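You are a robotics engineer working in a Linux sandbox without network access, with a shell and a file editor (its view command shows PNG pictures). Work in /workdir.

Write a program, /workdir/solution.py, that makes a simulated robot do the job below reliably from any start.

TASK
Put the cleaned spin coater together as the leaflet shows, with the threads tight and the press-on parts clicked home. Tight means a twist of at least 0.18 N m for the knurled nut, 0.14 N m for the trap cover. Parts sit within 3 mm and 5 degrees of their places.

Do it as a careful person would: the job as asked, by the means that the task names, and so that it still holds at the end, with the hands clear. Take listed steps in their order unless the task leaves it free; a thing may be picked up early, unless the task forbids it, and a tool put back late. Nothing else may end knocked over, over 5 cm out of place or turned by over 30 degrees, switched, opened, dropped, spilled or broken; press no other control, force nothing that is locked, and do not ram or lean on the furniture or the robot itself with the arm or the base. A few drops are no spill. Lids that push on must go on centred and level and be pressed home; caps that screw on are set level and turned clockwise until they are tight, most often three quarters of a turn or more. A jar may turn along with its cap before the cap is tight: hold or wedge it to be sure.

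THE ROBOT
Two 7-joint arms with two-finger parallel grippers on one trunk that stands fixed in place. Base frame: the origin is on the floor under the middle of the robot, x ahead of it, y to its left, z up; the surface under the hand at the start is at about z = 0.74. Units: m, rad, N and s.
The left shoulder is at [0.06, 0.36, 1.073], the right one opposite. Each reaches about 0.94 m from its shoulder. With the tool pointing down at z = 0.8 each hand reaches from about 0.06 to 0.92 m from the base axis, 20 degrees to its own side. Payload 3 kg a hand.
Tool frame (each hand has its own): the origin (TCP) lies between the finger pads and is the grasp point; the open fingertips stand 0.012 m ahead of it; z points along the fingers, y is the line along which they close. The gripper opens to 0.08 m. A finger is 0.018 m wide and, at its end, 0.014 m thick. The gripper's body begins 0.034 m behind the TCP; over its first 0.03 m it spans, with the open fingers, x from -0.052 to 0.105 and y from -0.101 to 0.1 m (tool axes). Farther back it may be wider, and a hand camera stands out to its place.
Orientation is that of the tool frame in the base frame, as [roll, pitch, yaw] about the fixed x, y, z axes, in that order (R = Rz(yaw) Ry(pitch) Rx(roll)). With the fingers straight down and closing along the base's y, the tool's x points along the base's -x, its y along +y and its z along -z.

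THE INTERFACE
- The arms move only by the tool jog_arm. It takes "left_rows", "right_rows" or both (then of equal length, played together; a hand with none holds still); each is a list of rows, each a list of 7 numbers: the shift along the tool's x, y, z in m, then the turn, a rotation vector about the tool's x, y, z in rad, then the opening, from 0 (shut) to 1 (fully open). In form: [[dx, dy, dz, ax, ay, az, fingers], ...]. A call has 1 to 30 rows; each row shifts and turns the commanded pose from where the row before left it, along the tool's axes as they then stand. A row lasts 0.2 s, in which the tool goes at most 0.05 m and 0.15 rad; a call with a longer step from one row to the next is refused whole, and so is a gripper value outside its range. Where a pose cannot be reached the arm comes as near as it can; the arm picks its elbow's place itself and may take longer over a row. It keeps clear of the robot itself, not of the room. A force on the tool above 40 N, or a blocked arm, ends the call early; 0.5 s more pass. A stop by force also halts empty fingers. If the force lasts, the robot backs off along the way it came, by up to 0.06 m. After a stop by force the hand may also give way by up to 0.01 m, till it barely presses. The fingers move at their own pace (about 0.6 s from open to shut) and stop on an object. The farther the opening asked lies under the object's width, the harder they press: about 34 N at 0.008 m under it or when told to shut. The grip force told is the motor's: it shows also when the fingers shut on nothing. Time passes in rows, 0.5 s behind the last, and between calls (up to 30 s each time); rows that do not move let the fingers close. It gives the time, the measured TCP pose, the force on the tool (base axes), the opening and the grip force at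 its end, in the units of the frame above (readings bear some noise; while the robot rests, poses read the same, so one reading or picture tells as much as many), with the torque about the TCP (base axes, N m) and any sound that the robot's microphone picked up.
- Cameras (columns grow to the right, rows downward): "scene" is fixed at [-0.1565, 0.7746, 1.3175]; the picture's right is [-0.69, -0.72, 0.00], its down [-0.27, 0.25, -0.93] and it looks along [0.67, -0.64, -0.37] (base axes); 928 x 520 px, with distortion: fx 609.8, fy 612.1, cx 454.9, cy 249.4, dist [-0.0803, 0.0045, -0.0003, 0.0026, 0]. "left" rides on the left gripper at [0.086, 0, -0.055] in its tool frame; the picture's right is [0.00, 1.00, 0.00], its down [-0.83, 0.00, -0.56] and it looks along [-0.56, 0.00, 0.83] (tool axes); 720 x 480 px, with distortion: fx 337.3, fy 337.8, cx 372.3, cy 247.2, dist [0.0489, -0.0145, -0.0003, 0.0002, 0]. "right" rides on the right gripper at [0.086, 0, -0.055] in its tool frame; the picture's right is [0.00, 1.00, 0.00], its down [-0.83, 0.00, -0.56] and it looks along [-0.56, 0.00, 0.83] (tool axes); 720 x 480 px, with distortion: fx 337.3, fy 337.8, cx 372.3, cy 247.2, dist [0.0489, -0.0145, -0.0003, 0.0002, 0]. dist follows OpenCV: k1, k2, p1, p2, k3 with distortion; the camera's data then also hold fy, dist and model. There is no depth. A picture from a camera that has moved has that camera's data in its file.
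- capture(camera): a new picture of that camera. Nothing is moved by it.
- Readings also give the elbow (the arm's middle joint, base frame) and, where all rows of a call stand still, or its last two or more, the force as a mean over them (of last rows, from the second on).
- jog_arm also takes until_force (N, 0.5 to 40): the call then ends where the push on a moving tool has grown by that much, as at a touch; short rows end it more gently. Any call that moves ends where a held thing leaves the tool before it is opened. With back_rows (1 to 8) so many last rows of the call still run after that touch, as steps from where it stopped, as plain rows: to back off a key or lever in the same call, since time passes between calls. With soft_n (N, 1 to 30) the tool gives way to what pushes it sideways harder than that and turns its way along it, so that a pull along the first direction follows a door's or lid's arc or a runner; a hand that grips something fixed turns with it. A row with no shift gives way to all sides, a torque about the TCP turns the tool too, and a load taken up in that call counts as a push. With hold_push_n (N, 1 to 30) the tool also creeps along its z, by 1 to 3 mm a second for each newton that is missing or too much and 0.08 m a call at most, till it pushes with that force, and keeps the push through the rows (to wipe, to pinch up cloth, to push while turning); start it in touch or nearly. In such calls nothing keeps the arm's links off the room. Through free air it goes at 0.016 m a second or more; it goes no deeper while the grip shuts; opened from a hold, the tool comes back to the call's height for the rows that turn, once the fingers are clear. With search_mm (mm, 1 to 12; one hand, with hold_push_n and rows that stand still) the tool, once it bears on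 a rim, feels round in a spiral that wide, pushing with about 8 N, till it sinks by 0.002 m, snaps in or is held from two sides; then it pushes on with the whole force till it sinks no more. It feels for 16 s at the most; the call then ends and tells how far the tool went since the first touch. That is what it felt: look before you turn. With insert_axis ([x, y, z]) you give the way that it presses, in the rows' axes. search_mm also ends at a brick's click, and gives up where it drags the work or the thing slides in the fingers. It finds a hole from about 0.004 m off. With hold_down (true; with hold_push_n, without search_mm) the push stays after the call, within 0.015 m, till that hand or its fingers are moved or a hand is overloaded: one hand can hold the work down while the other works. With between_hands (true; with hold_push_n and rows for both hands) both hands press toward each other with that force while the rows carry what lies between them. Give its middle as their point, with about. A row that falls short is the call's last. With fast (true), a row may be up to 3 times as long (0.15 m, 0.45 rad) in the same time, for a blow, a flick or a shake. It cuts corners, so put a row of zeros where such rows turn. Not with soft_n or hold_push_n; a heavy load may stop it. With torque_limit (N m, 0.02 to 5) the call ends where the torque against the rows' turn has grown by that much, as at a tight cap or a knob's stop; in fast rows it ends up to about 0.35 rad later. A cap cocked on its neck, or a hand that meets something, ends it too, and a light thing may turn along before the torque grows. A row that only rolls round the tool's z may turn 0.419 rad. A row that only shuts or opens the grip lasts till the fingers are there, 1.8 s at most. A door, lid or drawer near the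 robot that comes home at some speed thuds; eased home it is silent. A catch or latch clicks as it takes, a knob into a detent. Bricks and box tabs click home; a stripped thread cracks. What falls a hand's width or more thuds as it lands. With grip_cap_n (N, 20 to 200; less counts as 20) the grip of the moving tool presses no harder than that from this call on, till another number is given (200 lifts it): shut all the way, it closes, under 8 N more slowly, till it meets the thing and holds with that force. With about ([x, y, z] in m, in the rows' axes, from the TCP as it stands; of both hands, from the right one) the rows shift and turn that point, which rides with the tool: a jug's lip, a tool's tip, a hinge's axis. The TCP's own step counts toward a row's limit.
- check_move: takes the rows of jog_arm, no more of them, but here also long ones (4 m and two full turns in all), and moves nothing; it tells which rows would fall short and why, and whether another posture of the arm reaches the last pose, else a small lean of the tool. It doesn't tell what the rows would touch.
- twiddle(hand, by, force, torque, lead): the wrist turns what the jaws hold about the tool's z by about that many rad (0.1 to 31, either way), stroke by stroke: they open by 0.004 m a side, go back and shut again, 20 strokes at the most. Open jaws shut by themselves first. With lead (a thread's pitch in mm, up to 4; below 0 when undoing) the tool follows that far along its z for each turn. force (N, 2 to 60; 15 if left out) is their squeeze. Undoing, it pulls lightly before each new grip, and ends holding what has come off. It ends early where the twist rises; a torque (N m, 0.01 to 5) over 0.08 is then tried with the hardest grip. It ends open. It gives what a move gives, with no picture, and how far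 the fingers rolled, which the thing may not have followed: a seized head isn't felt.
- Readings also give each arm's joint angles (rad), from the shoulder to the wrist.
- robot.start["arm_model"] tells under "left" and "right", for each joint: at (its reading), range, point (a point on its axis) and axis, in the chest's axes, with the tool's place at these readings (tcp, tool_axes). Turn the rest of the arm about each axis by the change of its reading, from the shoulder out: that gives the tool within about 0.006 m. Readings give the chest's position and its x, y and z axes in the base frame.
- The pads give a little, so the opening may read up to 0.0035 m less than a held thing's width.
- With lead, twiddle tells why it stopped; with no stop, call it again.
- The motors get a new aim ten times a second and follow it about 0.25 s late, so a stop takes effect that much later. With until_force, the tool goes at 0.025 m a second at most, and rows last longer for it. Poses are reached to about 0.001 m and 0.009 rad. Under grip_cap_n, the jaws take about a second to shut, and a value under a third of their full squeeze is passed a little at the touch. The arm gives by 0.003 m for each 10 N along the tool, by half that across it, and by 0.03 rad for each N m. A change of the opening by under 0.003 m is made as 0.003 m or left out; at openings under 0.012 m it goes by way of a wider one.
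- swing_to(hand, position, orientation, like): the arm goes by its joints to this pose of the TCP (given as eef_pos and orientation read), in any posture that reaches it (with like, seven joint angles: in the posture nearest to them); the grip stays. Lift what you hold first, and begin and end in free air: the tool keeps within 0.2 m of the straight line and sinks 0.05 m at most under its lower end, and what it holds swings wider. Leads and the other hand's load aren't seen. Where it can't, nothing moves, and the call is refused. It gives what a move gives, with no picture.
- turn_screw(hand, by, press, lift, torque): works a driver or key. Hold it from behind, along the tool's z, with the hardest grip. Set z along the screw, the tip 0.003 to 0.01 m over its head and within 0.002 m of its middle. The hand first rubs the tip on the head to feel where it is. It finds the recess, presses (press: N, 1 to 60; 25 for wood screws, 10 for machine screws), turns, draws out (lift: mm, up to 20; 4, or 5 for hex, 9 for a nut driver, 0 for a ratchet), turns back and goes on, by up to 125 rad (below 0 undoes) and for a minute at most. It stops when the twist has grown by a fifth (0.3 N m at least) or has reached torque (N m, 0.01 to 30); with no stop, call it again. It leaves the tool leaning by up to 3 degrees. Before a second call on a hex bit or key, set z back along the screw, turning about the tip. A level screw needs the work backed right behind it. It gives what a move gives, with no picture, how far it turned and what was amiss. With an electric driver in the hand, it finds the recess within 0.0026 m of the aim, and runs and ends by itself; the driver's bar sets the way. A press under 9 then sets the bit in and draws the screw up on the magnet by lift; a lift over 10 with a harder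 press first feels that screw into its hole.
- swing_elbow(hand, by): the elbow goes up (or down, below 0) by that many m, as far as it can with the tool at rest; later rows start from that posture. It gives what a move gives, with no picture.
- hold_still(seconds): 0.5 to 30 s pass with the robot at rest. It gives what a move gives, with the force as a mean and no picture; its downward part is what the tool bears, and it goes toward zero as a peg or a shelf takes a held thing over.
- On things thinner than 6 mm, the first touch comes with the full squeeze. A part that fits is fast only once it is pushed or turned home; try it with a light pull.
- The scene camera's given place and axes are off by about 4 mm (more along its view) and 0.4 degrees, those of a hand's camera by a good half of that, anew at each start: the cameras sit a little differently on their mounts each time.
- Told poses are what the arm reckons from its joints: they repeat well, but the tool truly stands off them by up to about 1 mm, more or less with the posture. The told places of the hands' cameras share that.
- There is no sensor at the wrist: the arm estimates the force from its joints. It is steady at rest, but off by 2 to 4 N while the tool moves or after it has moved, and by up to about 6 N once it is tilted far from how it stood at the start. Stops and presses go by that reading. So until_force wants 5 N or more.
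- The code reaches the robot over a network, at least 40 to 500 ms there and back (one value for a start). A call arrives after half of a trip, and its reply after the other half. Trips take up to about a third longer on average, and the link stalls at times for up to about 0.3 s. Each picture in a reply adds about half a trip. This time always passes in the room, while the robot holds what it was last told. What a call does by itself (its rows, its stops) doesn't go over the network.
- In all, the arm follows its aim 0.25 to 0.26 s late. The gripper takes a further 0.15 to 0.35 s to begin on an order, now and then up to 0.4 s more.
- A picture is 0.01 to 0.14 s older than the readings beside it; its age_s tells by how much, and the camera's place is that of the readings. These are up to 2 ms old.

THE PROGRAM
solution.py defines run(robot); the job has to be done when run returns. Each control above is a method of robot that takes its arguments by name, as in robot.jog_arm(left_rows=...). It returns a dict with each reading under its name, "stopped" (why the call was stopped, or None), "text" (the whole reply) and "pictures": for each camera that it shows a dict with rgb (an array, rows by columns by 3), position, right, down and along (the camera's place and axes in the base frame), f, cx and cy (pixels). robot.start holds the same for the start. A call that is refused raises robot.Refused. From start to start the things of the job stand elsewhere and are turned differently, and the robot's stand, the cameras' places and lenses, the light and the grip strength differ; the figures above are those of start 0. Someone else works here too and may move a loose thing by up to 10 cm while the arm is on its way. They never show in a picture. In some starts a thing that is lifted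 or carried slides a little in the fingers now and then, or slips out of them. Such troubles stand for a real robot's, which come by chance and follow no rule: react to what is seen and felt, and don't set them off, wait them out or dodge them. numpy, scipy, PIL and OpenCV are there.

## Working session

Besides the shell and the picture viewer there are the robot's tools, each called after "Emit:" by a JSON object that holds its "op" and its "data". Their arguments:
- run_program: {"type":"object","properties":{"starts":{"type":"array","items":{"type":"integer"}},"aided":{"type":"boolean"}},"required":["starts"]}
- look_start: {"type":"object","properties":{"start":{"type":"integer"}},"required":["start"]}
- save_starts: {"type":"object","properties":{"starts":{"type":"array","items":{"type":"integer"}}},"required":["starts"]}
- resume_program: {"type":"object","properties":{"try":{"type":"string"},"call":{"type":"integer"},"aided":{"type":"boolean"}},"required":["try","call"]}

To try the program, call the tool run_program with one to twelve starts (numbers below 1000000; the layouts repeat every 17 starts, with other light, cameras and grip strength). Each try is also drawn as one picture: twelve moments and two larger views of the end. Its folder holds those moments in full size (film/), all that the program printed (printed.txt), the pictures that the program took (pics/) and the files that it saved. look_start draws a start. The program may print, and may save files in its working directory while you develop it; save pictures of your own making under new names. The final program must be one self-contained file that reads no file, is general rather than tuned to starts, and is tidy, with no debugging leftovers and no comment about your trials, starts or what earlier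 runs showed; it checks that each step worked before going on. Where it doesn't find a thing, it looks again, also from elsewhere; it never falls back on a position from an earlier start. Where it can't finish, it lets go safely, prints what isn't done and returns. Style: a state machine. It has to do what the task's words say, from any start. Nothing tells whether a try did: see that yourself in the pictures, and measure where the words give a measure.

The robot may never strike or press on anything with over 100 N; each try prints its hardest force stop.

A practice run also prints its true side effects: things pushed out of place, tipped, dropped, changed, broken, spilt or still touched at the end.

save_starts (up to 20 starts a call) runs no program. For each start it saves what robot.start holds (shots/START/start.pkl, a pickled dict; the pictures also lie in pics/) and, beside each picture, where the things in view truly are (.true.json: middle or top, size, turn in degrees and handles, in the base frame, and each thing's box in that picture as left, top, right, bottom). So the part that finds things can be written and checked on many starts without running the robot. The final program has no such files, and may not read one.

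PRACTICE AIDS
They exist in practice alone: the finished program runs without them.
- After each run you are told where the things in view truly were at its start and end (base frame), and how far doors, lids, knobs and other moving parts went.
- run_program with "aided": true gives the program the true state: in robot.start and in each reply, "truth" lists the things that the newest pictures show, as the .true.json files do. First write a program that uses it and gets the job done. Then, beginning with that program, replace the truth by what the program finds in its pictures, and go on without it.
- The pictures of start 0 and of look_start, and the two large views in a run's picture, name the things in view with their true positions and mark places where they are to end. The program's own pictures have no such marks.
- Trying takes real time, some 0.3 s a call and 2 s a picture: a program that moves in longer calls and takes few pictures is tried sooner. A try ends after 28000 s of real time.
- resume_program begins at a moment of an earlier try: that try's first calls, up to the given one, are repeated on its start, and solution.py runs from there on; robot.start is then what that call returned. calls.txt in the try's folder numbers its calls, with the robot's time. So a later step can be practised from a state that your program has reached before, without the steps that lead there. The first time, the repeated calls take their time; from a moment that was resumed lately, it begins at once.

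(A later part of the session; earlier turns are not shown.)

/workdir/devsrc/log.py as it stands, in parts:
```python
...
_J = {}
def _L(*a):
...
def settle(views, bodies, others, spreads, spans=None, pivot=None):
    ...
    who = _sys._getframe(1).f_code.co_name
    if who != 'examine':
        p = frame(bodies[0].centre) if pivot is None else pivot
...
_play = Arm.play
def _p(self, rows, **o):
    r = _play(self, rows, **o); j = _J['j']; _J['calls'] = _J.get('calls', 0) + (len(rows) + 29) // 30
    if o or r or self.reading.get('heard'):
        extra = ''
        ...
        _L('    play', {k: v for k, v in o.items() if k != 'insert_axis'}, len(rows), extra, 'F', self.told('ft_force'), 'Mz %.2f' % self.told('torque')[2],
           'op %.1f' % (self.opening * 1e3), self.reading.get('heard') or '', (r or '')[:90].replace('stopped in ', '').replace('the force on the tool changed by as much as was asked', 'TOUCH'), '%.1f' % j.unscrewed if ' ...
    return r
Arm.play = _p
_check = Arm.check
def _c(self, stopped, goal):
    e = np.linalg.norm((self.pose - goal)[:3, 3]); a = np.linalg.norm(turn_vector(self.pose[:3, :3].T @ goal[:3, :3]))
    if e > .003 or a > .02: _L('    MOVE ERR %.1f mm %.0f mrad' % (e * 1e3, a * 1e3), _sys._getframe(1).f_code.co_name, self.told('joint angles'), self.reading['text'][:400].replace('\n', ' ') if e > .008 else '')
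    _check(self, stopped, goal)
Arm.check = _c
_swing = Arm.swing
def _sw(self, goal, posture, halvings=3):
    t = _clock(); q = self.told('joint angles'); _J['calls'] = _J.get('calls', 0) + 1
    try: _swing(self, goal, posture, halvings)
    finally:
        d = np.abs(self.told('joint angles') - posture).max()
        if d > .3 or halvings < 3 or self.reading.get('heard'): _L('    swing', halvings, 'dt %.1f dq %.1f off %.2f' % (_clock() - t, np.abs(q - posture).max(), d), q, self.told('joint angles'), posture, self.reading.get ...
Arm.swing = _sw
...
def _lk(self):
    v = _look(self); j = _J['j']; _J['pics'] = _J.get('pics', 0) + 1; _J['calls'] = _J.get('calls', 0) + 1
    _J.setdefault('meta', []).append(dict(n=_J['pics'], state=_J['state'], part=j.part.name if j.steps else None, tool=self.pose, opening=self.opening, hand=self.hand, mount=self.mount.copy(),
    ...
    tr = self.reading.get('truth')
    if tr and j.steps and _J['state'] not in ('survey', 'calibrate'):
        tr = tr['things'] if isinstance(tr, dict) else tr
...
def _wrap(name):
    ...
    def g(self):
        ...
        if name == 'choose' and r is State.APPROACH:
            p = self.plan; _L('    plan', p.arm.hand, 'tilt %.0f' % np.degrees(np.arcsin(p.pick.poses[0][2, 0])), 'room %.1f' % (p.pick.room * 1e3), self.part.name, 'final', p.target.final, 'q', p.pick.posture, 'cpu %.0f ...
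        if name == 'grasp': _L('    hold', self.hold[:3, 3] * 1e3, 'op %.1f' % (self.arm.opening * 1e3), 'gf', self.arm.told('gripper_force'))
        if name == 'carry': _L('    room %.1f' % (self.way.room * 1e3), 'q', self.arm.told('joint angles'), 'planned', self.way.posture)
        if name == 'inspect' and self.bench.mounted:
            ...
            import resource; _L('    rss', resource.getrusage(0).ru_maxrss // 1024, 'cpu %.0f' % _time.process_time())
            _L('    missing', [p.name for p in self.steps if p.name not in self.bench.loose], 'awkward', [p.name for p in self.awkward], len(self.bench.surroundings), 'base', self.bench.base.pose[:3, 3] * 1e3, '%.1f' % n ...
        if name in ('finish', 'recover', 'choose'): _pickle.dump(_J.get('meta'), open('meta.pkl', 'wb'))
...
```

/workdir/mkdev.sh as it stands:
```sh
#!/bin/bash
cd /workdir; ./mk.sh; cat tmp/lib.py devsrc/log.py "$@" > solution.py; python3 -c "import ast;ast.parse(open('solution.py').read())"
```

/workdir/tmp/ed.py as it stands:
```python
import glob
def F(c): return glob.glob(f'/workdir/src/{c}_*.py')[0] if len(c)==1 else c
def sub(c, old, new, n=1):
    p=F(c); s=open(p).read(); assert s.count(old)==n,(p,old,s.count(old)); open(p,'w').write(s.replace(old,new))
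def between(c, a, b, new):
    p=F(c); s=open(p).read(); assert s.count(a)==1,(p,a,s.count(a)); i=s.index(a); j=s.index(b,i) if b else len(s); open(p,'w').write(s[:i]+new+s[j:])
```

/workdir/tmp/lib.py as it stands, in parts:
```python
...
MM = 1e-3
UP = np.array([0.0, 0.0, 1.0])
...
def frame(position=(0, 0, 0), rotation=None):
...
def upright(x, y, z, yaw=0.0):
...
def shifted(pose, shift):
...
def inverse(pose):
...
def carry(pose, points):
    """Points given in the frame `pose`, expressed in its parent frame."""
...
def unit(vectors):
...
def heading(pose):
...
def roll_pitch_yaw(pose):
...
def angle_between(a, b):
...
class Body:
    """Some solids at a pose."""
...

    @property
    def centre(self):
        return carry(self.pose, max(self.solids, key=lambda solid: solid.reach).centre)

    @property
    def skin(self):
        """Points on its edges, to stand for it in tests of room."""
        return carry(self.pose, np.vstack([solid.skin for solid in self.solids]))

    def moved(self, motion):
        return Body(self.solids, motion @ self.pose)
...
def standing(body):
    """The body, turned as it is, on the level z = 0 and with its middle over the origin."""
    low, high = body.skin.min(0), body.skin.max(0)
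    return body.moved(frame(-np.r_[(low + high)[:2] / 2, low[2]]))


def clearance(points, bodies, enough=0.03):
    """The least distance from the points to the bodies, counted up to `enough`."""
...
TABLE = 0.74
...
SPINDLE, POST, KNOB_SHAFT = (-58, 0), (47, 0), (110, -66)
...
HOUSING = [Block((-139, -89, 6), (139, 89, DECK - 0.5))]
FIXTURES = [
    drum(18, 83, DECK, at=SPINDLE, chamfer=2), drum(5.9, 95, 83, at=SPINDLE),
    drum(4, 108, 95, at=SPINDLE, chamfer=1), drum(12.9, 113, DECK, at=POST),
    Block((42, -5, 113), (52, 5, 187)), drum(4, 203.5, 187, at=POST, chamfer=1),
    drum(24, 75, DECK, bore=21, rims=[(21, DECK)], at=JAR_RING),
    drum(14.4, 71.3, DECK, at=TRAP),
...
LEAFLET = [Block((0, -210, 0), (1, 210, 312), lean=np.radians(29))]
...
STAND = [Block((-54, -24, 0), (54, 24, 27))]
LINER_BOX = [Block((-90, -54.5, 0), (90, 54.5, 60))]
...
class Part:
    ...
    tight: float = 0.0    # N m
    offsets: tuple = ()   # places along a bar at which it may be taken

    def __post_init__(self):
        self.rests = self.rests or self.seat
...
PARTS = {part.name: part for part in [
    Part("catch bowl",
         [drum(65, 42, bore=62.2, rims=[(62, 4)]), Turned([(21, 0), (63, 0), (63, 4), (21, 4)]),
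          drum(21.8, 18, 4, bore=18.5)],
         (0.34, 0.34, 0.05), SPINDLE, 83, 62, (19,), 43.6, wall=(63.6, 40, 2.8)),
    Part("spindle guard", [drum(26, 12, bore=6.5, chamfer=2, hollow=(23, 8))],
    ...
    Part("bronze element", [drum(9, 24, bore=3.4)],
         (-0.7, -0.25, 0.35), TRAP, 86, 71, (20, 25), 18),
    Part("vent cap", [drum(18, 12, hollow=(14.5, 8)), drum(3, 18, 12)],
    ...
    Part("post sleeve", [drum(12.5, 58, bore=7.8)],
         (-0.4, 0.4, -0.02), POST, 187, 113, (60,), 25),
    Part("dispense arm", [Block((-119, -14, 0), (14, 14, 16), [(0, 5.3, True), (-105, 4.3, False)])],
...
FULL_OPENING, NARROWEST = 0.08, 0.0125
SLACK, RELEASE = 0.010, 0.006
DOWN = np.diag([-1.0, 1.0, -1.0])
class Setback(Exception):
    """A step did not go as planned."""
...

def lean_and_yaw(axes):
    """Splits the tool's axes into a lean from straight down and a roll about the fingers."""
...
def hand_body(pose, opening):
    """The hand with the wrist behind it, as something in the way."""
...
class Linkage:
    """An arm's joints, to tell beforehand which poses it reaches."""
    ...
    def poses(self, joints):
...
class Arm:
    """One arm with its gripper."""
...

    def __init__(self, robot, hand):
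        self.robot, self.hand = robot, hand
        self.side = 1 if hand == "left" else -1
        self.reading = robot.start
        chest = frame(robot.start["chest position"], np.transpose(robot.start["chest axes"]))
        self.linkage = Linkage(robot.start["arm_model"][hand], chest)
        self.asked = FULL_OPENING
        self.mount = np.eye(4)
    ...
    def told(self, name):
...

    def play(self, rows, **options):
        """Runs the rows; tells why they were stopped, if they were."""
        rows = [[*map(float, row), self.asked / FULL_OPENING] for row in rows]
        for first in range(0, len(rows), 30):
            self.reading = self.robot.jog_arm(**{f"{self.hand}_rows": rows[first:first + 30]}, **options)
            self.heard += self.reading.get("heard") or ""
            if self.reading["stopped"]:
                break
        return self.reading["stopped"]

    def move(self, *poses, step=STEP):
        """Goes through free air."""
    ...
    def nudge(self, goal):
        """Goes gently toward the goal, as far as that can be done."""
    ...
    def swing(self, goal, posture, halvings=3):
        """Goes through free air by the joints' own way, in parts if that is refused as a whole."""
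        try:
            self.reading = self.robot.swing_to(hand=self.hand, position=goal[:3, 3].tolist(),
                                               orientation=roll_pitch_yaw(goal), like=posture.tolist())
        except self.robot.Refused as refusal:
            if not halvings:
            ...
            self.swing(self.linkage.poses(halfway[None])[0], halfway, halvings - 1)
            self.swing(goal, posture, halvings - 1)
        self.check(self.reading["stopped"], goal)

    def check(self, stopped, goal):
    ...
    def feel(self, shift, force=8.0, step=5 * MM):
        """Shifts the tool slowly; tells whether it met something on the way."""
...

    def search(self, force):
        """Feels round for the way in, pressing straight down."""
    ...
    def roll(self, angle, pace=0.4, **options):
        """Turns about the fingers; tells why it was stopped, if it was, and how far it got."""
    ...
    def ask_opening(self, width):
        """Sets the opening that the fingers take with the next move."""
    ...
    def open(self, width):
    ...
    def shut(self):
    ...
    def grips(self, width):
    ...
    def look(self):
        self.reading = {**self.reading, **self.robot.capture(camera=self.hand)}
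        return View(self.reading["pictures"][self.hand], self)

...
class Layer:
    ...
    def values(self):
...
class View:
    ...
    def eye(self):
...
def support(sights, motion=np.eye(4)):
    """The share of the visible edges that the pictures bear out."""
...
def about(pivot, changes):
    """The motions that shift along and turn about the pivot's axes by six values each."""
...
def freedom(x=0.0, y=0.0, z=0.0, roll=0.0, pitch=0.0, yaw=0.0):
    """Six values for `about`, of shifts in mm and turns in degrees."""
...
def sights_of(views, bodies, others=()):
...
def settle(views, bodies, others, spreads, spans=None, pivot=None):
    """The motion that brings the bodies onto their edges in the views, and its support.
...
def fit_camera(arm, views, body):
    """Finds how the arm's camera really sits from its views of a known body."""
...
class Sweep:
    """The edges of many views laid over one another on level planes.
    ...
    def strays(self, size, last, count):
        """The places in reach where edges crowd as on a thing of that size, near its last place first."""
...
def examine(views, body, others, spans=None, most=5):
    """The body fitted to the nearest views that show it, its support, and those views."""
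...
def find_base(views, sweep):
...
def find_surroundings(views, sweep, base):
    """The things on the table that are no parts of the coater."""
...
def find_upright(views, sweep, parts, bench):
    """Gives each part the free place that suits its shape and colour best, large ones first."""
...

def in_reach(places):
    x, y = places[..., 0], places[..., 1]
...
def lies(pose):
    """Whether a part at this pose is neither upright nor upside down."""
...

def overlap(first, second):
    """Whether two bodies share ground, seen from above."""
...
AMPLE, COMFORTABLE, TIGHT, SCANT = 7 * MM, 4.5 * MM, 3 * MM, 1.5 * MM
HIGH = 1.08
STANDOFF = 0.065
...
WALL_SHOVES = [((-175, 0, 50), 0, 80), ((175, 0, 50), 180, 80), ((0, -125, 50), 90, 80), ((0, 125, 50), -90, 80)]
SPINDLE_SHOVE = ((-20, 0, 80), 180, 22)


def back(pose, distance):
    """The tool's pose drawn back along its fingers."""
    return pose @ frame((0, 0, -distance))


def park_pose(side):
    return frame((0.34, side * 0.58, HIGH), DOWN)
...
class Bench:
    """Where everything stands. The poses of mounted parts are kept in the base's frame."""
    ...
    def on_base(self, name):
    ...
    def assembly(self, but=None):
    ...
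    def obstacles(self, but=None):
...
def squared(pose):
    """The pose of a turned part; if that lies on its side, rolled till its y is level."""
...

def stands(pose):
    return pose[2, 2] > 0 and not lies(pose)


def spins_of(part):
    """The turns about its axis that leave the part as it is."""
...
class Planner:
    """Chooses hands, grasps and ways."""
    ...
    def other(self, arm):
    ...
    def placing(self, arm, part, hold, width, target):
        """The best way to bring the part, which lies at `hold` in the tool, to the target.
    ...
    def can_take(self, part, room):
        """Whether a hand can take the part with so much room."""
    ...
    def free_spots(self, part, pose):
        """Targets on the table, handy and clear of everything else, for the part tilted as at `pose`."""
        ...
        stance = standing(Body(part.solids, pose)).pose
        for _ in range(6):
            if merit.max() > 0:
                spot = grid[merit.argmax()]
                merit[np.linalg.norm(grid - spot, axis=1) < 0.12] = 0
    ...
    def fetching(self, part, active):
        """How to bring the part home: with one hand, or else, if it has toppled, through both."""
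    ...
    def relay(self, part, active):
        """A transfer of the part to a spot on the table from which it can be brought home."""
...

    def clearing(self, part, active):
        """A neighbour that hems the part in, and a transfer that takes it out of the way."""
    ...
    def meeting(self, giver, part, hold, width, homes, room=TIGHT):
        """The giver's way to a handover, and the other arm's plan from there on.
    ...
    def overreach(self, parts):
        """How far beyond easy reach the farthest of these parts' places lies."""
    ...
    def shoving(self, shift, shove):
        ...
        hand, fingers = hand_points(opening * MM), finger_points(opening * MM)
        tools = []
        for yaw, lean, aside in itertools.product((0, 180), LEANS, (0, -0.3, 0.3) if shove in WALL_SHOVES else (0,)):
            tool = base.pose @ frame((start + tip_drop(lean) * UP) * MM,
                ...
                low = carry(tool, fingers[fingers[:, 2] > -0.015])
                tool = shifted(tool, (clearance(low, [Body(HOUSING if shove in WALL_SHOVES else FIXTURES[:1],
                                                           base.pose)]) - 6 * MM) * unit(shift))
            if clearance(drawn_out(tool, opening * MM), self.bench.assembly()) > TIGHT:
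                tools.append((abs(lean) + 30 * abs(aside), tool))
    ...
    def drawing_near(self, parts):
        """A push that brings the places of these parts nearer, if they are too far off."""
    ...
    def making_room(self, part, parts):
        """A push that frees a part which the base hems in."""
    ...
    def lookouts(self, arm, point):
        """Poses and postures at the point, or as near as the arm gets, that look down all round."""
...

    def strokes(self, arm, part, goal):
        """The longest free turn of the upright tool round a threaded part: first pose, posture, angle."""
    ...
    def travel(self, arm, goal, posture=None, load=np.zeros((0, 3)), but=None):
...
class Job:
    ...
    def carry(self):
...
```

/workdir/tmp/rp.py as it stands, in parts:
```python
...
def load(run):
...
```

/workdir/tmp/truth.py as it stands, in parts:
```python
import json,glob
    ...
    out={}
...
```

```bash
cd /workdir/tmp; cat > e1.py <<'EOF'
from ed import *
# shared reading
sub('d','''    def __init__(self, robot, hand):
        self.robot, self.hand = robot, hand
        self.side = 1 if hand == "left" else -1
        self.reading = robot.start
        chest = frame(robot.start["chest position"], np.transpose(robot.start["chest axes"]))
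        self.linkage = Linkage(robot.start["arm_model"][hand], chest)
''','''    def __init__(self, robot, hand, reading):
        self.robot, self.hand = robot, hand
        self.side = 1 if hand == "left" else -1
        self.reading = reading   # the latest one, shared by both arms
        chest = frame(reading["chest position"], np.transpose(reading["chest axes"]))
        self.linkage = Linkage(reading["arm_model"][hand], chest)
''')
sub('d','''    def play(self, rows, **options):
        """Runs the rows; tells why they were stopped, if they were."""
        rows = [[*map(float, row), self.asked / FULL_OPENING] for row in rows]
        for first in range(0, len(rows), 30):
            self.reading = self.robot.jog_arm(**{f"{self.hand}_rows": rows[first:first + 30]}, **options)
            self.heard += self.reading.get("heard") or ""
            if self.reading["stopped"]:
                break
        return self.reading["stopped"]
''','''    def call(self, control, **arguments):
        """Calls one of the robot's controls; tells why it was stopped, if it was."""
        reply = control(**arguments)
        self.reading.update(reply)
        self.heard += reply.get("heard") or ""
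        return reply.get("stopped")

    def play(self, rows, **options):
        """Runs the rows; tells why they were stopped, if they were."""
        rows = [[*map(float, row), self.asked / FULL_OPENING] for row in rows]
        for first in range(0, len(rows), 30):
            if stopped := self.call(self.robot.jog_arm, **{f"{self.hand}_rows": rows[first:first + 30]}, **options):
                return stopped
        return None
''')
sub('d','''            self.reading = self.robot.swing_to(hand=self.hand, position=goal[:3, 3].tolist(),
                                               orientation=roll_pitch_yaw(goal), like=posture.tolist())
''','''            self.check(self.call(self.robot.swing_to, hand=self.hand, position=goal[:3, 3].tolist(),
                                 orientation=roll_pitch_yaw(goal), like=posture.tolist()), goal)
''')
sub('d','''            self.swing(goal, posture, halvings - 1)
        self.check(self.reading["stopped"], goal)
''','''            self.swing(goal, posture, halvings - 1)
''')
sub('d','''        self.reading = {**self.reading, **self.robot.capture(camera=self.hand)}
''','''        self.call(self.robot.capture, camera=self.hand)
''')
sub('d','''    def search(self, force):''','''    def close_in(self, goal):
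        """Brings the open fingers to the goal along their own axis, feeling over the last of the way."""
        self.move(back(goal, 0.03), step=0.02)
        self.feel((goal - self.pose)[:3, 3])
        if np.linalg.norm((goal - self.pose)[:3, 3]) > 3.5 * MM:
            raise Setback("something is in the fingers' way")

    def search(self, force):''')
sub('g','''def back(pose, distance):
    """The tool's pose drawn back along its fingers."""
    return pose @ frame((0, 0, -distance))


''','')
sub('d','''def lean_and_yaw(axes):''','''def back(pose, distance):
    """The tool's pose drawn back along its fingers."""
    return pose @ frame((0, 0, -distance))


def lean_and_yaw(axes):''')
# catalogue
sub('c','''    offsets: tuple = ()   # places along a bar at which it may be taken
''','''    offsets: tuple = ()   # places along a bar at which it may be taken
    tube: bool = False    # both of its ends look alike
''')
sub('c','TRAP, 86, 71, (20, 25), 18),','TRAP, 86, 71, (20, 25), 18, tube=True),')
sub('c','POST, 187, 113, (60,), 25),','POST, 187, 113, (60,), 25, tube=True),')
sub('b','''    def moved(self, motion):''','''    @property
    def ground(self):
        """The point under its middle, level with its lowest one."""
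        skin = self.skin
        return np.r_[(skin.min(0) + skin.max(0))[:2] / 2, skin[:, 2].min()]

    def moved(self, motion):''')
sub('b','''    low, high = body.skin.min(0), body.skin.max(0)
    return body.moved(frame(-np.r_[(low + high)[:2] / 2, low[2]]))
''','''    return body.moved(frame(-body.ground))
''')
# finder
sub('f','''def in_reach(places):''','''def find_leads(views, parts, lost, bench):
    """The places where these parts may rest, as (part, spot), the likeliest first.

    `lost` tells for some of them where they were last.
    """
    leads, others = [], bench.obstacles()
    sweep = Sweep(views, others) if parts else None
    for part in parts:
        last = lost.get(part.name)
        spots = sweep.strays(part.size, last, 6) + [last] * (last is not None)
        if part.radius > 0.04:
            spots += [body.ground for body in sweep.spot(part.solids, 2 * np.pi * bool(part.offsets), 2)]
        for spot in spots:
            body, merit = find_resting(views, part, spot, others, 6 + part.size / MM / 8)
            if merit > 0.15:
                leads.append((merit, part, np.r_[body.ground[:2], spot[2]]))
    return [lead[1:] for lead in sorted(leads, key=lambda lead: -lead[0])]


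def in_reach(places):''')
sub('g','''def stands(pose):
    return pose[2, 2] > 0 and not lies(pose)


''','')
sub('f','''def overlap(first, second):''','''def stands(pose):
    return pose[2, 2] > 0 and not lies(pose)


def overlap(first, second):''')
# planner
sub('g','''        for _ in range(6):
            if merit.max() > 0:
''','''        for _ in range(6 if stands(part.stances[0]) or not stands(pose) else 0):
            if merit.max() > 0:
''')
sub('g','''    def clearing(self, part, active):''','''    def setting_down(self, arm, part, hold, width):
        """A target on the table for the part in hand: upright, or else as it lay."""
        return next((target for pose in (np.eye(4), squared(self.bench.loose[part.name].pose))
                     for target in self.free_spots(part, pose) if self.placing(arm, part, hold, width, target)), None)

    def clearing(self, part, active):''')
sub('g','''    def strokes(self, arm, part, goal):''','''    def viewpoints(self, spot):
        """An arm, and its lookouts as low over the spot as it finds enough of them."""
        arms = sorted(self.arms, key=lambda arm: np.linalg.norm(spot - arm.linkage.pivots[0]))
        for height, arm in itertools.product((0.1, 0.14, 0.2, 0.27, HIGH - spot[2]), arms):
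            if len(lookouts := self.lookouts(arm, spot + height * UP)) > 2:
                break
        return arm, lookouts

    def strokes(self, arm, part, goal):''')
EOF
python3 e1.py; cd ..; cat > src/h_job.py <<'EOF'


# --------------------------------------------------------------------------------------
# The job, as a state machine
# --------------------------------------------------------------------------------------

STATIONS = [(0.34, 0.58), (0.53, 0.58), (0.72, 0.58), (0.74, 0.34), (0.72, 0.10),
            (0.53, 0.10), (0.53, 0.34), (0.34, 0.10), (0.34, 0.34)]
STATION_SHIFTS = [(0, 0), (0.04, -0.06), (-0.03, 0.06)]
MOST_SETBACKS, MOST_PLANS = 7, 14   # for one part
MOST_SHOVES = 5
SEEN, FAINT = 0.38, 0.28            # the support from which on a thing counts as seen, or just barely


class State(Enum):
    SURVEY = auto()      # picture the table and find the base
    CALIBRATE = auto()   # learn how the cameras sit on the hands
    FIND = auto()        # find the loose parts in those pictures
    SEEK = auto()        # look from near for a part that lies, has toppled or was moved
    CHOOSE = auto()      # plan the leaflet's next step
    SHOVE = auto()       # push the base to where there is reach and room
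    APPROACH = auto()    # look at the part from near
    GRASP = auto()
    OFFER = auto()       # hold a toppled part out to the other hand
    TAKE = auto()        # take it by its top with that hand
    BRING = auto()       # bring it over its place and look at both
    INSERT = auto()
    RELEASE = auto()
    INSPECT = auto()
    SCREW = auto()
    RECOVER = auto()
    FINISH = auto()
    DONE = auto()


class Job:
    """Each state is a method that does one step, checks it and returns the next state."""

    def __init__(self, robot):
        reading = dict(robot.start)
        self.robot = robot
        self.arms = [Arm(robot, "left", reading), Arm(robot, "right", reading)]
        self.bench = Bench()
        self.planner = Planner(self.bench, self.arms)
        self.steps = list(PARTS.values())   # what is still to be done, in the leaflet's order
        self.part = self.steps[0]           # the part in hand, or about to be
        self.arm = self.arms[1]             # the arm at work; the other one is parked
        self.setbacks, self.plans = Counter(), Counter()
        self.surveys = self.shoves = 0
        self.failed = None                  # the state of the last setback since the last survey
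        self.calibrated = False
        self.views = []
        self.lost = {}                      # where parts were before they went missing
        self.leads = []                     # where they may be now
        self.push = self.plan = self.handover = self.way = None
        self.hold = None                    # the part's pose in the tool, while it is held
        self.clarity = 0.0                  # how well a picture bore that out
        self.unscrewed = 0.0                # rad that a threaded part is still to be turned

    @property
    def held(self):
        return Body(self.part.solids, self.arm.pose @ self.hold)

    @property
    def foot(self):
        """The height of the held part's foot over the table, in mm."""
        return (self.held.pose[2, 3] - self.bench.base.pose[2, 3]) / MM

    def run(self, state=State.SURVEY):
        while state is not State.DONE:
            try:
                state = getattr(self, state.name.lower())()
            except (Setback, self.robot.Refused) as setback:
                hopeless, self.failed = self.note(setback) > MOST_SETBACKS + 2, state
                state = State.DONE if state is State.FINISH else State.FINISH if hopeless else State.RECOVER
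        left = ", ".join(part.name for part in self.steps)
        print(f"Not done: {left}." if left else "The spin coater is put together.")

    def note(self, setback):
        """Reports a setback; tells how many the present part has had."""
        print(f"{self.part.name}: {setback}")
        self.setbacks[self.part.name] += 1
        return self.setbacks[self.part.name]

    # ---- Knowing the table

    def survey(self):
        shift = STATION_SHIFTS[self.surveys % len(STATION_SHIFTS)]
        self.surveys += 1
        self.views, self.failed = [], None
        for arm in sorted(self.arms, key=lambda arm: arm is self.arm):
            self.park(self.take_turn(arm))
            for x, y in np.add(STATIONS, shift):
                self.planner.travel(arm, frame((x, arm.side * y, HIGH), DOWN))
                self.views.append(arm.look())
        if self.bench.base is None or self.refit_base(self.views, spans=freedom(14, 14, yaw=8)) < SEEN:
            base = find_base(self.views, Sweep(self.views))
            if base is None:
                raise Setback("the base was not found")
            self.bench.base = base
        return State.FIND if self.calibrated else State.CALIBRATE

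    def calibrate(self):
        bench = self.bench
        far = {arm: [view for view in self.views if view.arm is arm] for arm in self.arms}
        for arm in self.arms:
            bench.base, _ = fit_camera(arm, far[arm], bench.base)
        bench.surroundings = find_surroundings(self.views, Sweep(self.views), bench.base)
        over_post = carry(bench.base.pose, np.array([*POST, 255]) * MM)
        for arm in self.arms[::-1]:
            near = self.look_round(arm, self.planner.lookouts(arm, over_post))
            bench.base, share = fit_camera(arm, far[arm] + near, bench.base)
            if share < SEEN:
                raise Setback("the base does not show where it was found")
        self.calibrated = True
        return State.FIND

    def find(self):
        bench, sweep = self.bench, Sweep(self.views)
        bench.surroundings = find_surroundings(self.views, sweep, bench.base)
        last, bench.loose = bench.loose, {}
        for name, body in last.items():
            fitted, share, _ = examine(self.views, body, bench.obstacles())
            if share > 0.35 and name != self.part.name:
                bench.loose[name] = fitted
            else:
                self.lost[name] = body.ground
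        unknown = [part for part in self.missing() if part.name not in self.lost and stands(part.stances[0])]
        bench.loose |= find_upright(self.views, sweep, unknown, bench)
        del sweep
        self.leads = find_leads(self.views, self.missing(), self.lost, bench)
        return State.SEEK

    def seek(self):
        if not self.leads:
            return State.CHOOSE
        spot, others, offers = self.leads[0][1], self.bench.obstacles(), []
        views = self.look_round(*self.planner.viewpoints(spot))
        for part, its_spot in self.leads:
            if np.linalg.norm(its_spot - spot) < 0.02 and part not in (offer[1] for offer in offers):
                body, merit = find_resting(views, part, its_spot, others, 6)
                offers.append((merit + 0.1 * np.log(part.size) if merit > FAINT else -np.inf, part, body))
        merit, part, body = max(offers, key=lambda offer: offer[0])
        self.leads = [lead for lead in self.leads if np.linalg.norm(lead[1] - spot) >= 0.02]
        if np.isfinite(merit):
            self.leads = [lead for lead in self.leads if lead[0] is not part]
            if part.tube and part.name in self.lost:
                flipped = body.moved(about(frame(body.centre, body.pose[:3, :3]), freedom(roll=180)))
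                body = min(body, flipped, key=lambda way: np.linalg.norm(way.pose[:3, 3] - self.lost[part.name]))
            self.bench.loose[part.name] = body
        return State.SEEK

    def missing(self):
        return [part for part in self.steps if part.name not in self.bench.mounted | self.bench.loose]

    def look_round(self, arm, lookouts):
        views = []
        for pose, posture in lookouts:
            self.planner.travel(self.take_turn(arm), pose, posture)
            views.append(arm.look())
        return views

    def refit_base(self, views, hiding=(), spans=freedom(3, 3)):
        """Fits the base with all that is on it to the views; tells how well they bear it out."""
        self.bench.base.pose[2, 3] = TABLE
        bodies = self.bench.assembly()
        pivot = frame(self.bench.goal(self.part)[:3, 3])
        motion, share = settle(views, bodies, hiding, freedom(2, 2, 0.5, yaw=0.5), spans, pivot)
        if share > SEEN:
            self.bench.base = self.bench.base.moved(motion)
        return share

    def check_base(self, view, hiding=()):
        if self.refit_base([view], hiding) < SEEN:
            raise Setback("the base does not show where it was")

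    def refit(self, body, views, others, span=0.0, rise=0.0):
        """The body, which stands on something level, fitted to the views, and its support."""
        turning = lies(body.pose) or isinstance(body.solids[0], Block)
        motion, share = settle(views, [body], others, freedom(2, 2, rise, yaw=2 * turning),
                               freedom(span, span, yaw=3 * turning) if span else None)
        return body.moved(motion), share

    # ---- Making ready for the next step

    def choose(self):
        if not self.steps:
            return State.FINISH
        planner, self.part = self.planner, self.steps[0]
        part, may_shove = self.part, self.shoves < MOST_SHOVES
        self.plans[part.name] += 1
        if self.plans[part.name] > MOST_PLANS or self.setbacks[part.name] >= MOST_SETBACKS:
            return State.FINISH
        if part.name in self.bench.mounted:
            return State.SCREW
        if part.name not in self.bench.loose:
            raise Setback("it was not found")
        hemmed_in = not planner.can_take(part, TIGHT)
        self.push = may_shove and planner.drawing_near(self.steps)
        if hemmed_in and not self.push and (clearing := planner.clearing(part, self.arm)):
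            self.part, self.plan = clearing
            return State.APPROACH
        self.push = self.push or may_shove and hemmed_in and planner.making_room(part, self.steps)
        if self.push:
            return State.SHOVE
        self.plan = planner.fetching(part, self.arm) or planner.relay(part, self.arm)
        if self.plan is None:
            raise Setback("there is no way to take it")
        return State.APPROACH

    def shove(self):
        push, bench = self.push, self.bench
        arm, course = self.take_turn(push.arm), unit(push.shift)
        start = inverse(bench.base.pose) @ push.way.poses[0]
        self.shoves += 1
        arm.ask_opening(push.opening)
        self.planner.travel(arm, push.way.poses[-1], push.way.posture)
        self.check_base(arm.look())
        start = bench.base.pose @ start
        arm.close_in(start)
        arm.feel(push.shift + SHORT_OF_TOUCH * course, 36)
        pushed = (arm.pose - start)[:3, 3] @ course - SHORT_OF_TOUCH
        bench.base = bench.base.moved(frame(max(pushed, 0) * course))
        arm.move(shifted(arm.pose, -SHORT_OF_TOUCH * course))
        arm.move(back(arm.pose, STANDOFF), step=0.02)
        return State.SURVEY

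    # ---- Fetching a part

    def approach(self):
        name, pick = self.part.name, self.plan.pick
        arm = self.take_turn(self.plan.arm)
        arm.ask_opening(self.plan.width + SLACK)
        self.planner.travel(arm, pick.poses[-1], pick.posture)
        self.views = [arm.look()]
        expected = self.bench.loose[name]
        body, share = self.refit(expected, self.views, self.bench.obstacles(name), span=8)
        if share < SEEN:
            raise Setback("it is not where it was seen")
        self.bench.loose[name] = body
        if np.linalg.norm(body.centre - expected.centre) > 5 * MM:
            return State.CHOOSE
        pick.poses = body.pose @ inverse(expected.pose) @ pick.poses
        return State.GRASP

    def grasp(self):
        arm, name = self.arm, self.part.name
        others = self.bench.obstacles(name)
        arm.close_in(self.plan.pick.poses[0])
        self.views.append(arm.look())
        body, share = self.refit(self.bench.loose[name], self.views, others, rise=0.7)
        if min(share, support(sights_of(self.views[-1:], [body], others))) < FAINT:
            raise Setback("it does not lie between the fingers")
        self.bench.loose[name] = body
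        arm.shut()
        if not arm.grips(self.plan.width):
            raise Setback("the fingers did not close on it")
        body, self.clarity = self.refit(body, [arm.look()], others, span=2)
        self.hold = inverse(arm.pose) @ squared(body.pose)
        arm.move(shifted(arm.pose, 0.06 * UP), step=0.02)
        return State.BRING if self.plan.target else State.OFFER

    def offer(self):
        arm, part, width = self.arm, self.part, self.plan.width
        self.check_grip()
        self.has_slid(arm.look())
        self.way, self.handover = (self.planner.meeting(arm, part, self.hold, width, {})
                                   or self.planner.meeting(arm, part, self.hold, width, {}, SCANT) or (None, None))
        if self.way is None:
            raise Setback("it cannot be handed over as it is held")
        self.planner.travel(arm, self.way.poses[0], self.way.posture, Body(part.solids, self.hold).skin, part.name)
        if self.has_slid(arm.look()):
            return State.OFFER
        self.handover.pick.poses = arm.pose @ inverse(self.way.poses[0]) @ self.handover.pick.poses
        return State.TAKE

    def take(self):
        giver, taker, plan = self.arm, self.handover.arm, self.handover
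        hold, views = inverse(plan.pick.poses[0]) @ self.held.pose, []
        taker.ask_opening(plan.width + SLACK)
        self.planner.travel(taker, plan.pick.poses[-1], plan.pick.posture, but=self.part.name)
        for distance in (0.06, 0.03, 0.03):
            views.append(taker.look())
            motion, share = settle(views, [self.held], [hand_body(giver.pose, giver.opening)],
                                   freedom(1, 1, 1, pitch=1), freedom(2, 2, 2), giver.pose)
            if share > FAINT:
                self.hold = inverse(giver.pose) @ motion @ self.held.pose
            taker.move(back(self.held.pose @ inverse(hold), distance), step=0.02)
        taker.close_in(self.held.pose @ inverse(hold))
        taker.shut()
        if not taker.grips(plan.width):
            raise Setback("the second hand did not get it")
        giver.open(self.plan.width + RELEASE)
        self.arm, self.plan, self.hold = taker, plan, hold
        giver.move(back(giver.pose, 0.09), step=0.02)
        self.park(giver)
        return State.BRING

    def bring(self):
        arm, part, bench = self.arm, self.part, self.bench
        self.check_grip()
        self.way = self.planner.placing(arm, part, self.hold, self.plan.width, self.plan.target)
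        if self.way is None:
            raise Setback("there is no way to put it in as it is held")
        self.planner.travel(arm, self.way.poses[-1], self.way.posture,
                            Body(part.solids, self.hold).skin, part.name)
        view = arm.look()
        if self.has_slid(view):
            return State.BRING
        if self.plan.target.final:
            self.check_base(view, [self.held])
            if part.host:
                host, share = self.refit(bench.on_base(part.host), [view],
                                         [self.held, *bench.assembly(part.host)], span=4)
                if share > SEEN:
                    bench.mounted[part.host] = inverse(bench.base.pose) @ host.pose
        return State.INSERT

    def check_grip(self):
        if not self.arm.grips(self.plan.width):
            raise Setback("it has slipped out")

    def has_slid(self, view):
        """Whether the part lies otherwise in the fingers than before; if so, measures it anew."""
        motion, share = settle([view], [self.held], [], freedom(y=1, z=1), pivot=view.tool)
        drift = np.linalg.norm(self.held.moved(motion).centre - self.held.centre)
        if drift < 0.8 * MM and share > 0.6 * self.clarity:
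            return False
        motion, self.clarity = settle([view], [self.held], [], freedom(1, 0.5, 2, pitch=2),
                                      freedom(x=3, z=10, pitch=12), view.tool)
        self.hold = inverse(view.tool) @ motion @ view.tool @ self.hold
        return True

    # ---- Putting it in its place

    def insert(self):
        arm, part, target = self.arm, self.part, self.plan.target
        goal = self.way.poses[0] @ self.hold
        if target.final:
            home = self.bench.goal(part)
            goal = upright(*home[:3, 3], heading(home if part.offsets else goal))
        tool = goal @ inverse(self.hold)
        arm.move(self.way.poses[1], shifted(tool, (target.depth + 0.025) * UP), step=0.02)
        for height in (0.012, 0.004):
            arm.move(shifted(arm.pose, (goal - self.held.pose)[:3, 3] + (target.depth + height) * UP))
        if not target.final:
            arm.feel(-0.016 * UP)
            return State.RELEASE
        arm.heard = ""
        for attempt in range(4):
            if attempt > (self.foot < part.mouth - 15):
                arm.search(10)
            arm.feel((part.rests - 7 - self.foot) * MM * UP, 14 if attempt else 8, step=2.5 * MM)
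            self.check_grip()
            if self.foot < part.rests + 1.7 and (not part.clicks or self.press_home()):
                aside = (self.bench.base.pose @ part.home - self.held.pose)[:3, 3] * (1, 1, 0)
                if part.host and np.linalg.norm(aside) > 1.2 * MM:
                    arm.feel(aside, step=MM)
                return State.RELEASE
        raise Setback("it does not go in")

    def press_home(self):
        """Presses, and then harder, till the part is heard to click."""
        for force in (22, 29):
            if "snap" not in self.arm.heard:
                self.arm.feel((self.part.seat - 12 - self.foot) * MM * UP, force, step=1.2 * MM)
        return "snap" in self.arm.heard and self.foot < self.part.seat + 2

    def release(self):
        arm = self.arm
        self.bench.loose[self.part.name] = self.held
        self.hold = None
        arm.open(self.plan.width + RELEASE)
        arm.move(back(arm.pose, 0.045), step=0.02)
        return State.INSPECT

    def inspect(self):
        arm, part, bench = self.arm, self.part, self.bench
        left = bench.loose[part.name]
        if not self.plan.target.final:
            bench.loose[part.name] = left.moved(frame((TABLE - left.ground[2]) * UP))
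            return State.SURVEY if self.failed else State.CHOOSE
        height = TABLE + (part.rests if part.pitch else part.seat) * MM
        left, views = Body(part.solids, upright(*left.pose[:2, 3], height, heading(left.pose))), []
        for lookout in [None, *self.planner.lookouts(arm, left.centre + 0.11 * UP)[:3]]:
            if lookout:
                self.planner.travel(arm, *lookout)
            views.append(arm.look())
            self.refit_base(views, [left])
            body, share = self.refit(left, views[-2:], bench.assembly(), span=5 if lookout else 3)
            off = np.linalg.norm((body.pose - bench.base.pose @ part.home)[:2, 3])
            if share > SEEN and off < 3 * MM:
                break
        if share < SEEN:
            raise Setback("it does not show in its place")
        if off > 3 * MM and not part.clicks and self.setbacks[part.name] < 2:
            self.note("it sits off its place")
            bench.loose[part.name] = body
            return State.CHOOSE
        del bench.loose[part.name]
        bench.mounted[part.name] = inverse(bench.base.pose) @ body.pose
        if part.pitch:
            self.unscrewed = 2 * np.pi * (part.rests - part.seat) / part.pitch
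        else:
            self.steps.pop(0)
        return State.CHOOSE

    def screw(self):
        part, bench = self.part, self.bench
        offers = [(*strokes, arm) for arm in self.arms
                  if (strokes := self.planner.strokes(arm, part, bench.goal(part)))]
        if not offers:
            raise Setback("there is no room to turn it")
        first, posture, longest, arm = max(offers, key=lambda offer: offer[2] + 0.5 * (offer[3] is self.arm))
        self.take_turn(arm).ask_opening(part.width * MM + SLACK)
        self.planner.travel(arm, back(first, STANDOFF), posture)
        self.check_base(arm.look())
        self.unscrewed = max(self.unscrewed, 0)
        first[:3, 3] = bench.goal(part)[:3, 3] + part.grips[0] * MM * UP
        stops = 0
        while stops < (2 if self.unscrewed < 1 else 4):
            if self.unscrewed < -8:
                raise Setback("it does not get tight")
            stops = stops + 1 if self.stroke(first, longest) else stops * (self.unscrewed < 0)
        if self.unscrewed > 5:
            raise Setback("it binds before it is down")
        arm.move(back(arm.pose, 0.045), step=0.02)
        bench.mounted[part.name][2, 3] = part.home[2, 3]
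        self.steps.pop(0)
        return State.CHOOSE

    def stroke(self, first, longest):
        """Takes the threaded part anew and turns it on, slowly near the end; tells whether it stopped.

        The twist asked for is well over the one needed, for its reading is rough. It is
        lowered where the count of turns shows that the fingers slip.
        """
        arm, part = self.arm, self.part
        tool = shifted(first, max(self.unscrewed, 0) / (2 * np.pi) * part.pitch * MM * UP)
        if arm.pose[2, 3] > tool[2, 3] + 0.01:
            arm.close_in(tool)
        arm.move(tool)
        arm.shut()
        if not arm.grips(part.width * MM):
            raise Setback("the fingers did not close on it")
        angle, pace = (self.unscrewed - 2, 0.4) if self.unscrewed > 3 else (max(self.unscrewed, 0) + 0.7, 0.06)
        limit = float(np.interp(self.unscrewed, (-5, -2), (part.tight + 0.08, 0.4)))
        stopped, turned = arm.roll(min(angle, longest, 30 * pace), pace, torque_limit=limit)
        self.unscrewed -= turned
        arm.open(part.width * MM + SLACK)
        arm.roll(-max(turned, 0.01))
        return bool(stopped)

    # ---- Setbacks, and the end

    def recover(self):
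        arm, part, failures = self.arm, self.part, self.setbacks[self.part.name]
        self.withdraw(self.planner.other(arm), 0.09)
        self.park(self.planner.other(arm))
        if self.hold is not None and arm.grips(self.plan.width):
            if self.failed is State.INSERT:
                arm.nudge(shifted(arm.pose, max(part.mouth + 30 - self.foot, 10) * MM * UP))
            if self.way is None or failures % 3 == 0:
                self.plan.target = self.planner.setting_down(arm, part, self.hold, self.plan.width) or self.plan.target
            return State.BRING if self.plan.target else State.OFFER
        if self.hold is not None:
            self.note_drop()
        self.withdraw(arm, 0.04)
        if failures >= MOST_SETBACKS:
            return State.FINISH
        return State.INSPECT if self.failed is State.RELEASE else State.SURVEY

    def note_drop(self):
        """Takes the part that has slipped out to be straight below: where it was, in its place or on the table."""
        held, part, bench = self.held, self.part, self.bench
        if np.linalg.norm((held.pose - bench.loose[part.name].pose)[:2, 3]) > 0.01:
            home = np.linalg.norm((held.pose - bench.goal(part))[:2, 3]) < 0.01
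            bench.loose[part.name] = held.moved(frame((TABLE + home * part.rests * MM - held.ground[2]) * UP))
        self.hold = None

    def finish(self):
        if self.hold is not None:
            self.arm.feel((TABLE - 5 * MM - self.held.ground[2]) * UP)
            self.withdraw(self.arm, 0.04)
        self.park(self.arm)
        return State.DONE

    def withdraw(self, arm, distance):
        """Opens the fingers and draws them out from among things."""
        if arm.asked == 0:
            arm.open(arm.opening + SLACK)
        if not self.is_parked(arm):
            arm.nudge(back(arm.pose, distance))

    def take_turn(self, arm):
        """Makes this the arm at work, with the other one out of its way."""
        if arm is not self.arm:
            self.park(self.arm)
            self.arm = arm
        return arm

    def park(self, arm):
        if not self.is_parked(arm):
            self.planner.travel(arm, park_pose(arm.side))
        arm.open(FULL_OPENING)

    @staticmethod
    def is_parked(arm):
        return np.abs(arm.pose - park_pose(arm.side)).max() < 0.02


def run(robot):
    Job(robot).run()
EOF
cd tmp; cat > e2.py <<'EOF'
from ed import *
sub('g','''SPINDLE_SHOVE = ((-20, 0, 80), 180, 22)
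''','''SPINDLE_SHOVE = ((-20, 0, 80), 180, 22)
SHORT_OF_TOUCH = 6 * MM
''')
sub('g','''                tool = shifted(tool, (clearance(low, [Body(HOUSING if shove in WALL_SHOVES else FIXTURES[:1],
                                                           base.pose)]) - 6 * MM) * unit(shift))
''','''                tool = shifted(tool, (clearance(low, [pushed]) - SHORT_OF_TOUCH) * unit(shift))
''')
sub('g','''        tools = []
        for yaw, lean, aside''','''        pushed, tools = Body(HOUSING if shove in WALL_SHOVES else FIXTURES[:1], base.pose), []
        for yaw, lean, aside''')
L='/workdir/devsrc/log.py'
sub(L,"    if who != 'examine':","    if who not in ('examine', 'find_resting'):")
sub(L,"""    r = _play(self, rows, **o); j = _J['j']; _J['calls'] = _J.get('calls', 0) + (len(rows) + 29) // 30
    if o or r or self.reading.get('heard'):""","""    h0 = len(self.heard); r = _play(self, rows, **o); j = _J['j']; hd = self.heard[h0:]
    if o or r or hd:""")
sub(L,"'op %.1f' % (self.opening * 1e3), self.reading.get('heard') or '', (r","'op %.1f' % (self.opening * 1e3), hd, (r")
sub(L,"""Arm.play = _p
""","""Arm.play = _p
_call = Arm.call
def _cl(self, control, **a):
    _J['calls'] = _J.get('calls', 0) + 1
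    return _call(self, control, **a)
Arm.call = _cl
_fr = find_resting
def find_resting(views, part, spot, others, span):
    b, m = _fr(views, part, spot, others, span)
    if b is not None and (_J.get('state') == 'seek' or m > .15): _L('    rest', part.name, b.centre * 1e3, 'tilt %.0f like %.2f' % (np.degrees(angle_between(b.pose[:3, 2], UP)), m))
    return b, m
""")
sub(L,"q = self.told('joint angles'); _J['calls'] = _J.get('calls', 0) + 1","q = self.told('joint angles'); h0 = len(self.heard)")
sub(L,"or self.reading.get('heard'): _L('    swing'","or self.heard[h0:]: _L('    swing'")
sub(L,"posture, self.reading.get('heard') or '')","posture, self.heard[h0:])")
sub(L,"_J['pics'] = _J.get('pics', 0) + 1; _J['calls'] = _J.get('calls', 0) + 1","_J['pics'] = _J.get('pics', 0) + 1")
sub(L,"'final', p.target.final,","'final', p.target and p.target.final,")
sub(L,"if name == 'carry':","if name == 'choose' and r is State.SHOVE: _L('    shove', self.push.arm.hand, self.push.shift * 1e3, 'op', self.push.opening * 1e3, 'room %.1f' % (self.push.way.room * 1e3))\n        if name == 'offer': _L('    meet', self.way.poses[0][:3, 3] * 1e3, self.way.poses[0][:3, 2] * 10, self.handover.pick.poses[0][:3, 2] * 10, 'final', self.handover.target.final, 'cpu %.0f' % (_time.time() - t))\n        if name == 'bring':")
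sub(L,"'awkward', [p.name for p in self.awkward], ","")
sub(L,"if name == 'grasp': _L","if name in ('grasp', 'take'): _L")
sub(L,"not in ('survey', 'calibrate')","not in ('survey', 'calibrate', 'seek')")
EOF
python3 e2.py; cd ..; ./mkdev.sh; python3 -m pyflakes tmp/lib.py 2>&1 | head
cat > tmp/p1.py <<'EOF'
from dev import *
import sys
class R: pass
def setup(n):
    r=R(); r.start=pickle.load(open(f'shots/{n}/start.pkl','rb')); j=Job(r)
    Bp,O,F=pickle.load(open('tmp/layouts.pkl','rb'))[n]; b=j.bench
    b.base=Body(HOUSING+FIXTURES,Bp); b.surroundings=[Body({'L':LEAFLET,'S':STAND,'B':LINER_BOX}[k],p) for k,p in O]; b.loose={k:Body(PARTS[k].solids,p) for k,p in F.items()}
    if n==4: b.loose['syringe filter'].pose[2,3]+=.004
    setup.job=j
    return b,j.arms,j.planner
short=lambda k:k.split()[-1][:4]+k[0]*('chuck' in k)
def simulate(j):
    b,pl,arms=j.bench,j.planner,j.arms; t=time.time(); out=['over%.0f'%(pl.overreach(j.steps)*1e3)]
    while j.steps:
        t1=time.time()
        try: st=j.choose()
        except Setback: st=None
        part=j.part; k=part.name; s=short(k); t1=time.time()-t1; p=j.plan
        if st is None or st is State.FINISH: out.append(s+':NONE'+'<%.0fs>'%t1)
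        elif st is State.SHOVE:
            j.shoves+=1; b.base=b.base.moved(frame(j.push.shift)); out.append('%s:SHOVE%s%s/%d<%.0fs>'%(s,j.push.arm.hand[0],np.rint(j.push.shift[:2]*1e3).astype(int),j.push.opening*1e3,t1)); continue
        else:
            j.arm=p.arm; tool=p.pick.poses[0]; pose=squared(b.loose[k].pose)
            hold=inverse(tool)@pose
            if p.target is None:
                _,p=pl.meeting(p.arm,part,hold,p.width,{}); out.append(s+':HAND'); hold=inverse(p.pick.poses[0])@_.poses[0]@hold
            w=pl.placing(p.arm,part,hold,p.width,p.target); tl=round(np.degrees(np.arcsin(tool[2,0])))
            x='%s%s'%(p.arm.hand[0].upper(),('%+d'%tl if tl else '')+('w' if p.width<.005 else ''))
            low=min(p.pick.room,w.room if w else 0)<.0035
            if low: x+='(%.0f,%.0f)'%(p.pick.room*1e3,w.room*1e3 if w else -1)
            if part.pitch:
                q=max([round(float(q[2]),1) if q else 0 for q in (pl.strokes(a,part,b.goal(part)) for a in arms)])
                if q<1.5: x+='[%.1f]'%q
            if t1>15: x+='<%.0fs>'%t1
            if len(x)>5 or abs(tl)>25: out.append(s+':'+x)
            if not p.target.final:
                b.loose[k]=Body(part.solids,w.poses[0]@hold); out.append(s+'->%s'%b.loose[k].centre[:2]); continue
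        del b.loose[k]; b.mounted[k]=part.home; j.steps.pop(0)
    return '%.0fs '%(time.time()-t)+' '.join(out)
if __name__=='__main__':
  for n in (map(int,sys.argv[1:]) if sys.argv[1:] else sorted(pickle.load(open('tmp/layouts.pkl','rb')))):
    setup(n); print(n,simulate(setup.job),flush=True)
EOF
export OMP_NUM_THREADS=1; (python3 tmp/p1.py 0 1 2 4 5 6 7 8 > tmp/o_a.txt 2>&1 &  python3 tmp/p1.py 3 10 11 12 13 14 15 16 > tmp/o_b.txt 2>&1; wait); cat tmp/o_a.txt tmp/o_b.txt
```

```text
python3.13: No module named pyflakes
0 48s over0 chucm:SHOVEr[ -5 100]/80<13s> arm:SHOVEl[-20  -1]/80<6s> arm->[0.4 0. ]
1 28s over0
2 29s over0
4 40s over0
5 31s over0
6 39s over0 jar:L+45 cove:L+35 chucm->[ 0.4  -0.08]
7 40s over0
8 31s over0
3 79s over174 bowl:SHOVEr[-155   41]/22<2s> lid:SHOVEr[-20 -77]/80<5s> jar->[ 0.4  -0.22] cap->[ 0.4  -0.22] cove:L+15[0.8] cove->[ 0.4  -0.22] cove:R[0.8] chucs->[ 0.4  -0.22] chucm->[ 0.4  -0.22] slee:L+45
10 96s over0 syri:HAND syri:L-25<62s>
11 35s over0
12 110s over0 syri:HAND syri:L<78s>
13 28s over0
14 36s over0
15 108s over0 syri:HAND syri:R<79s>
16 27s over0
```

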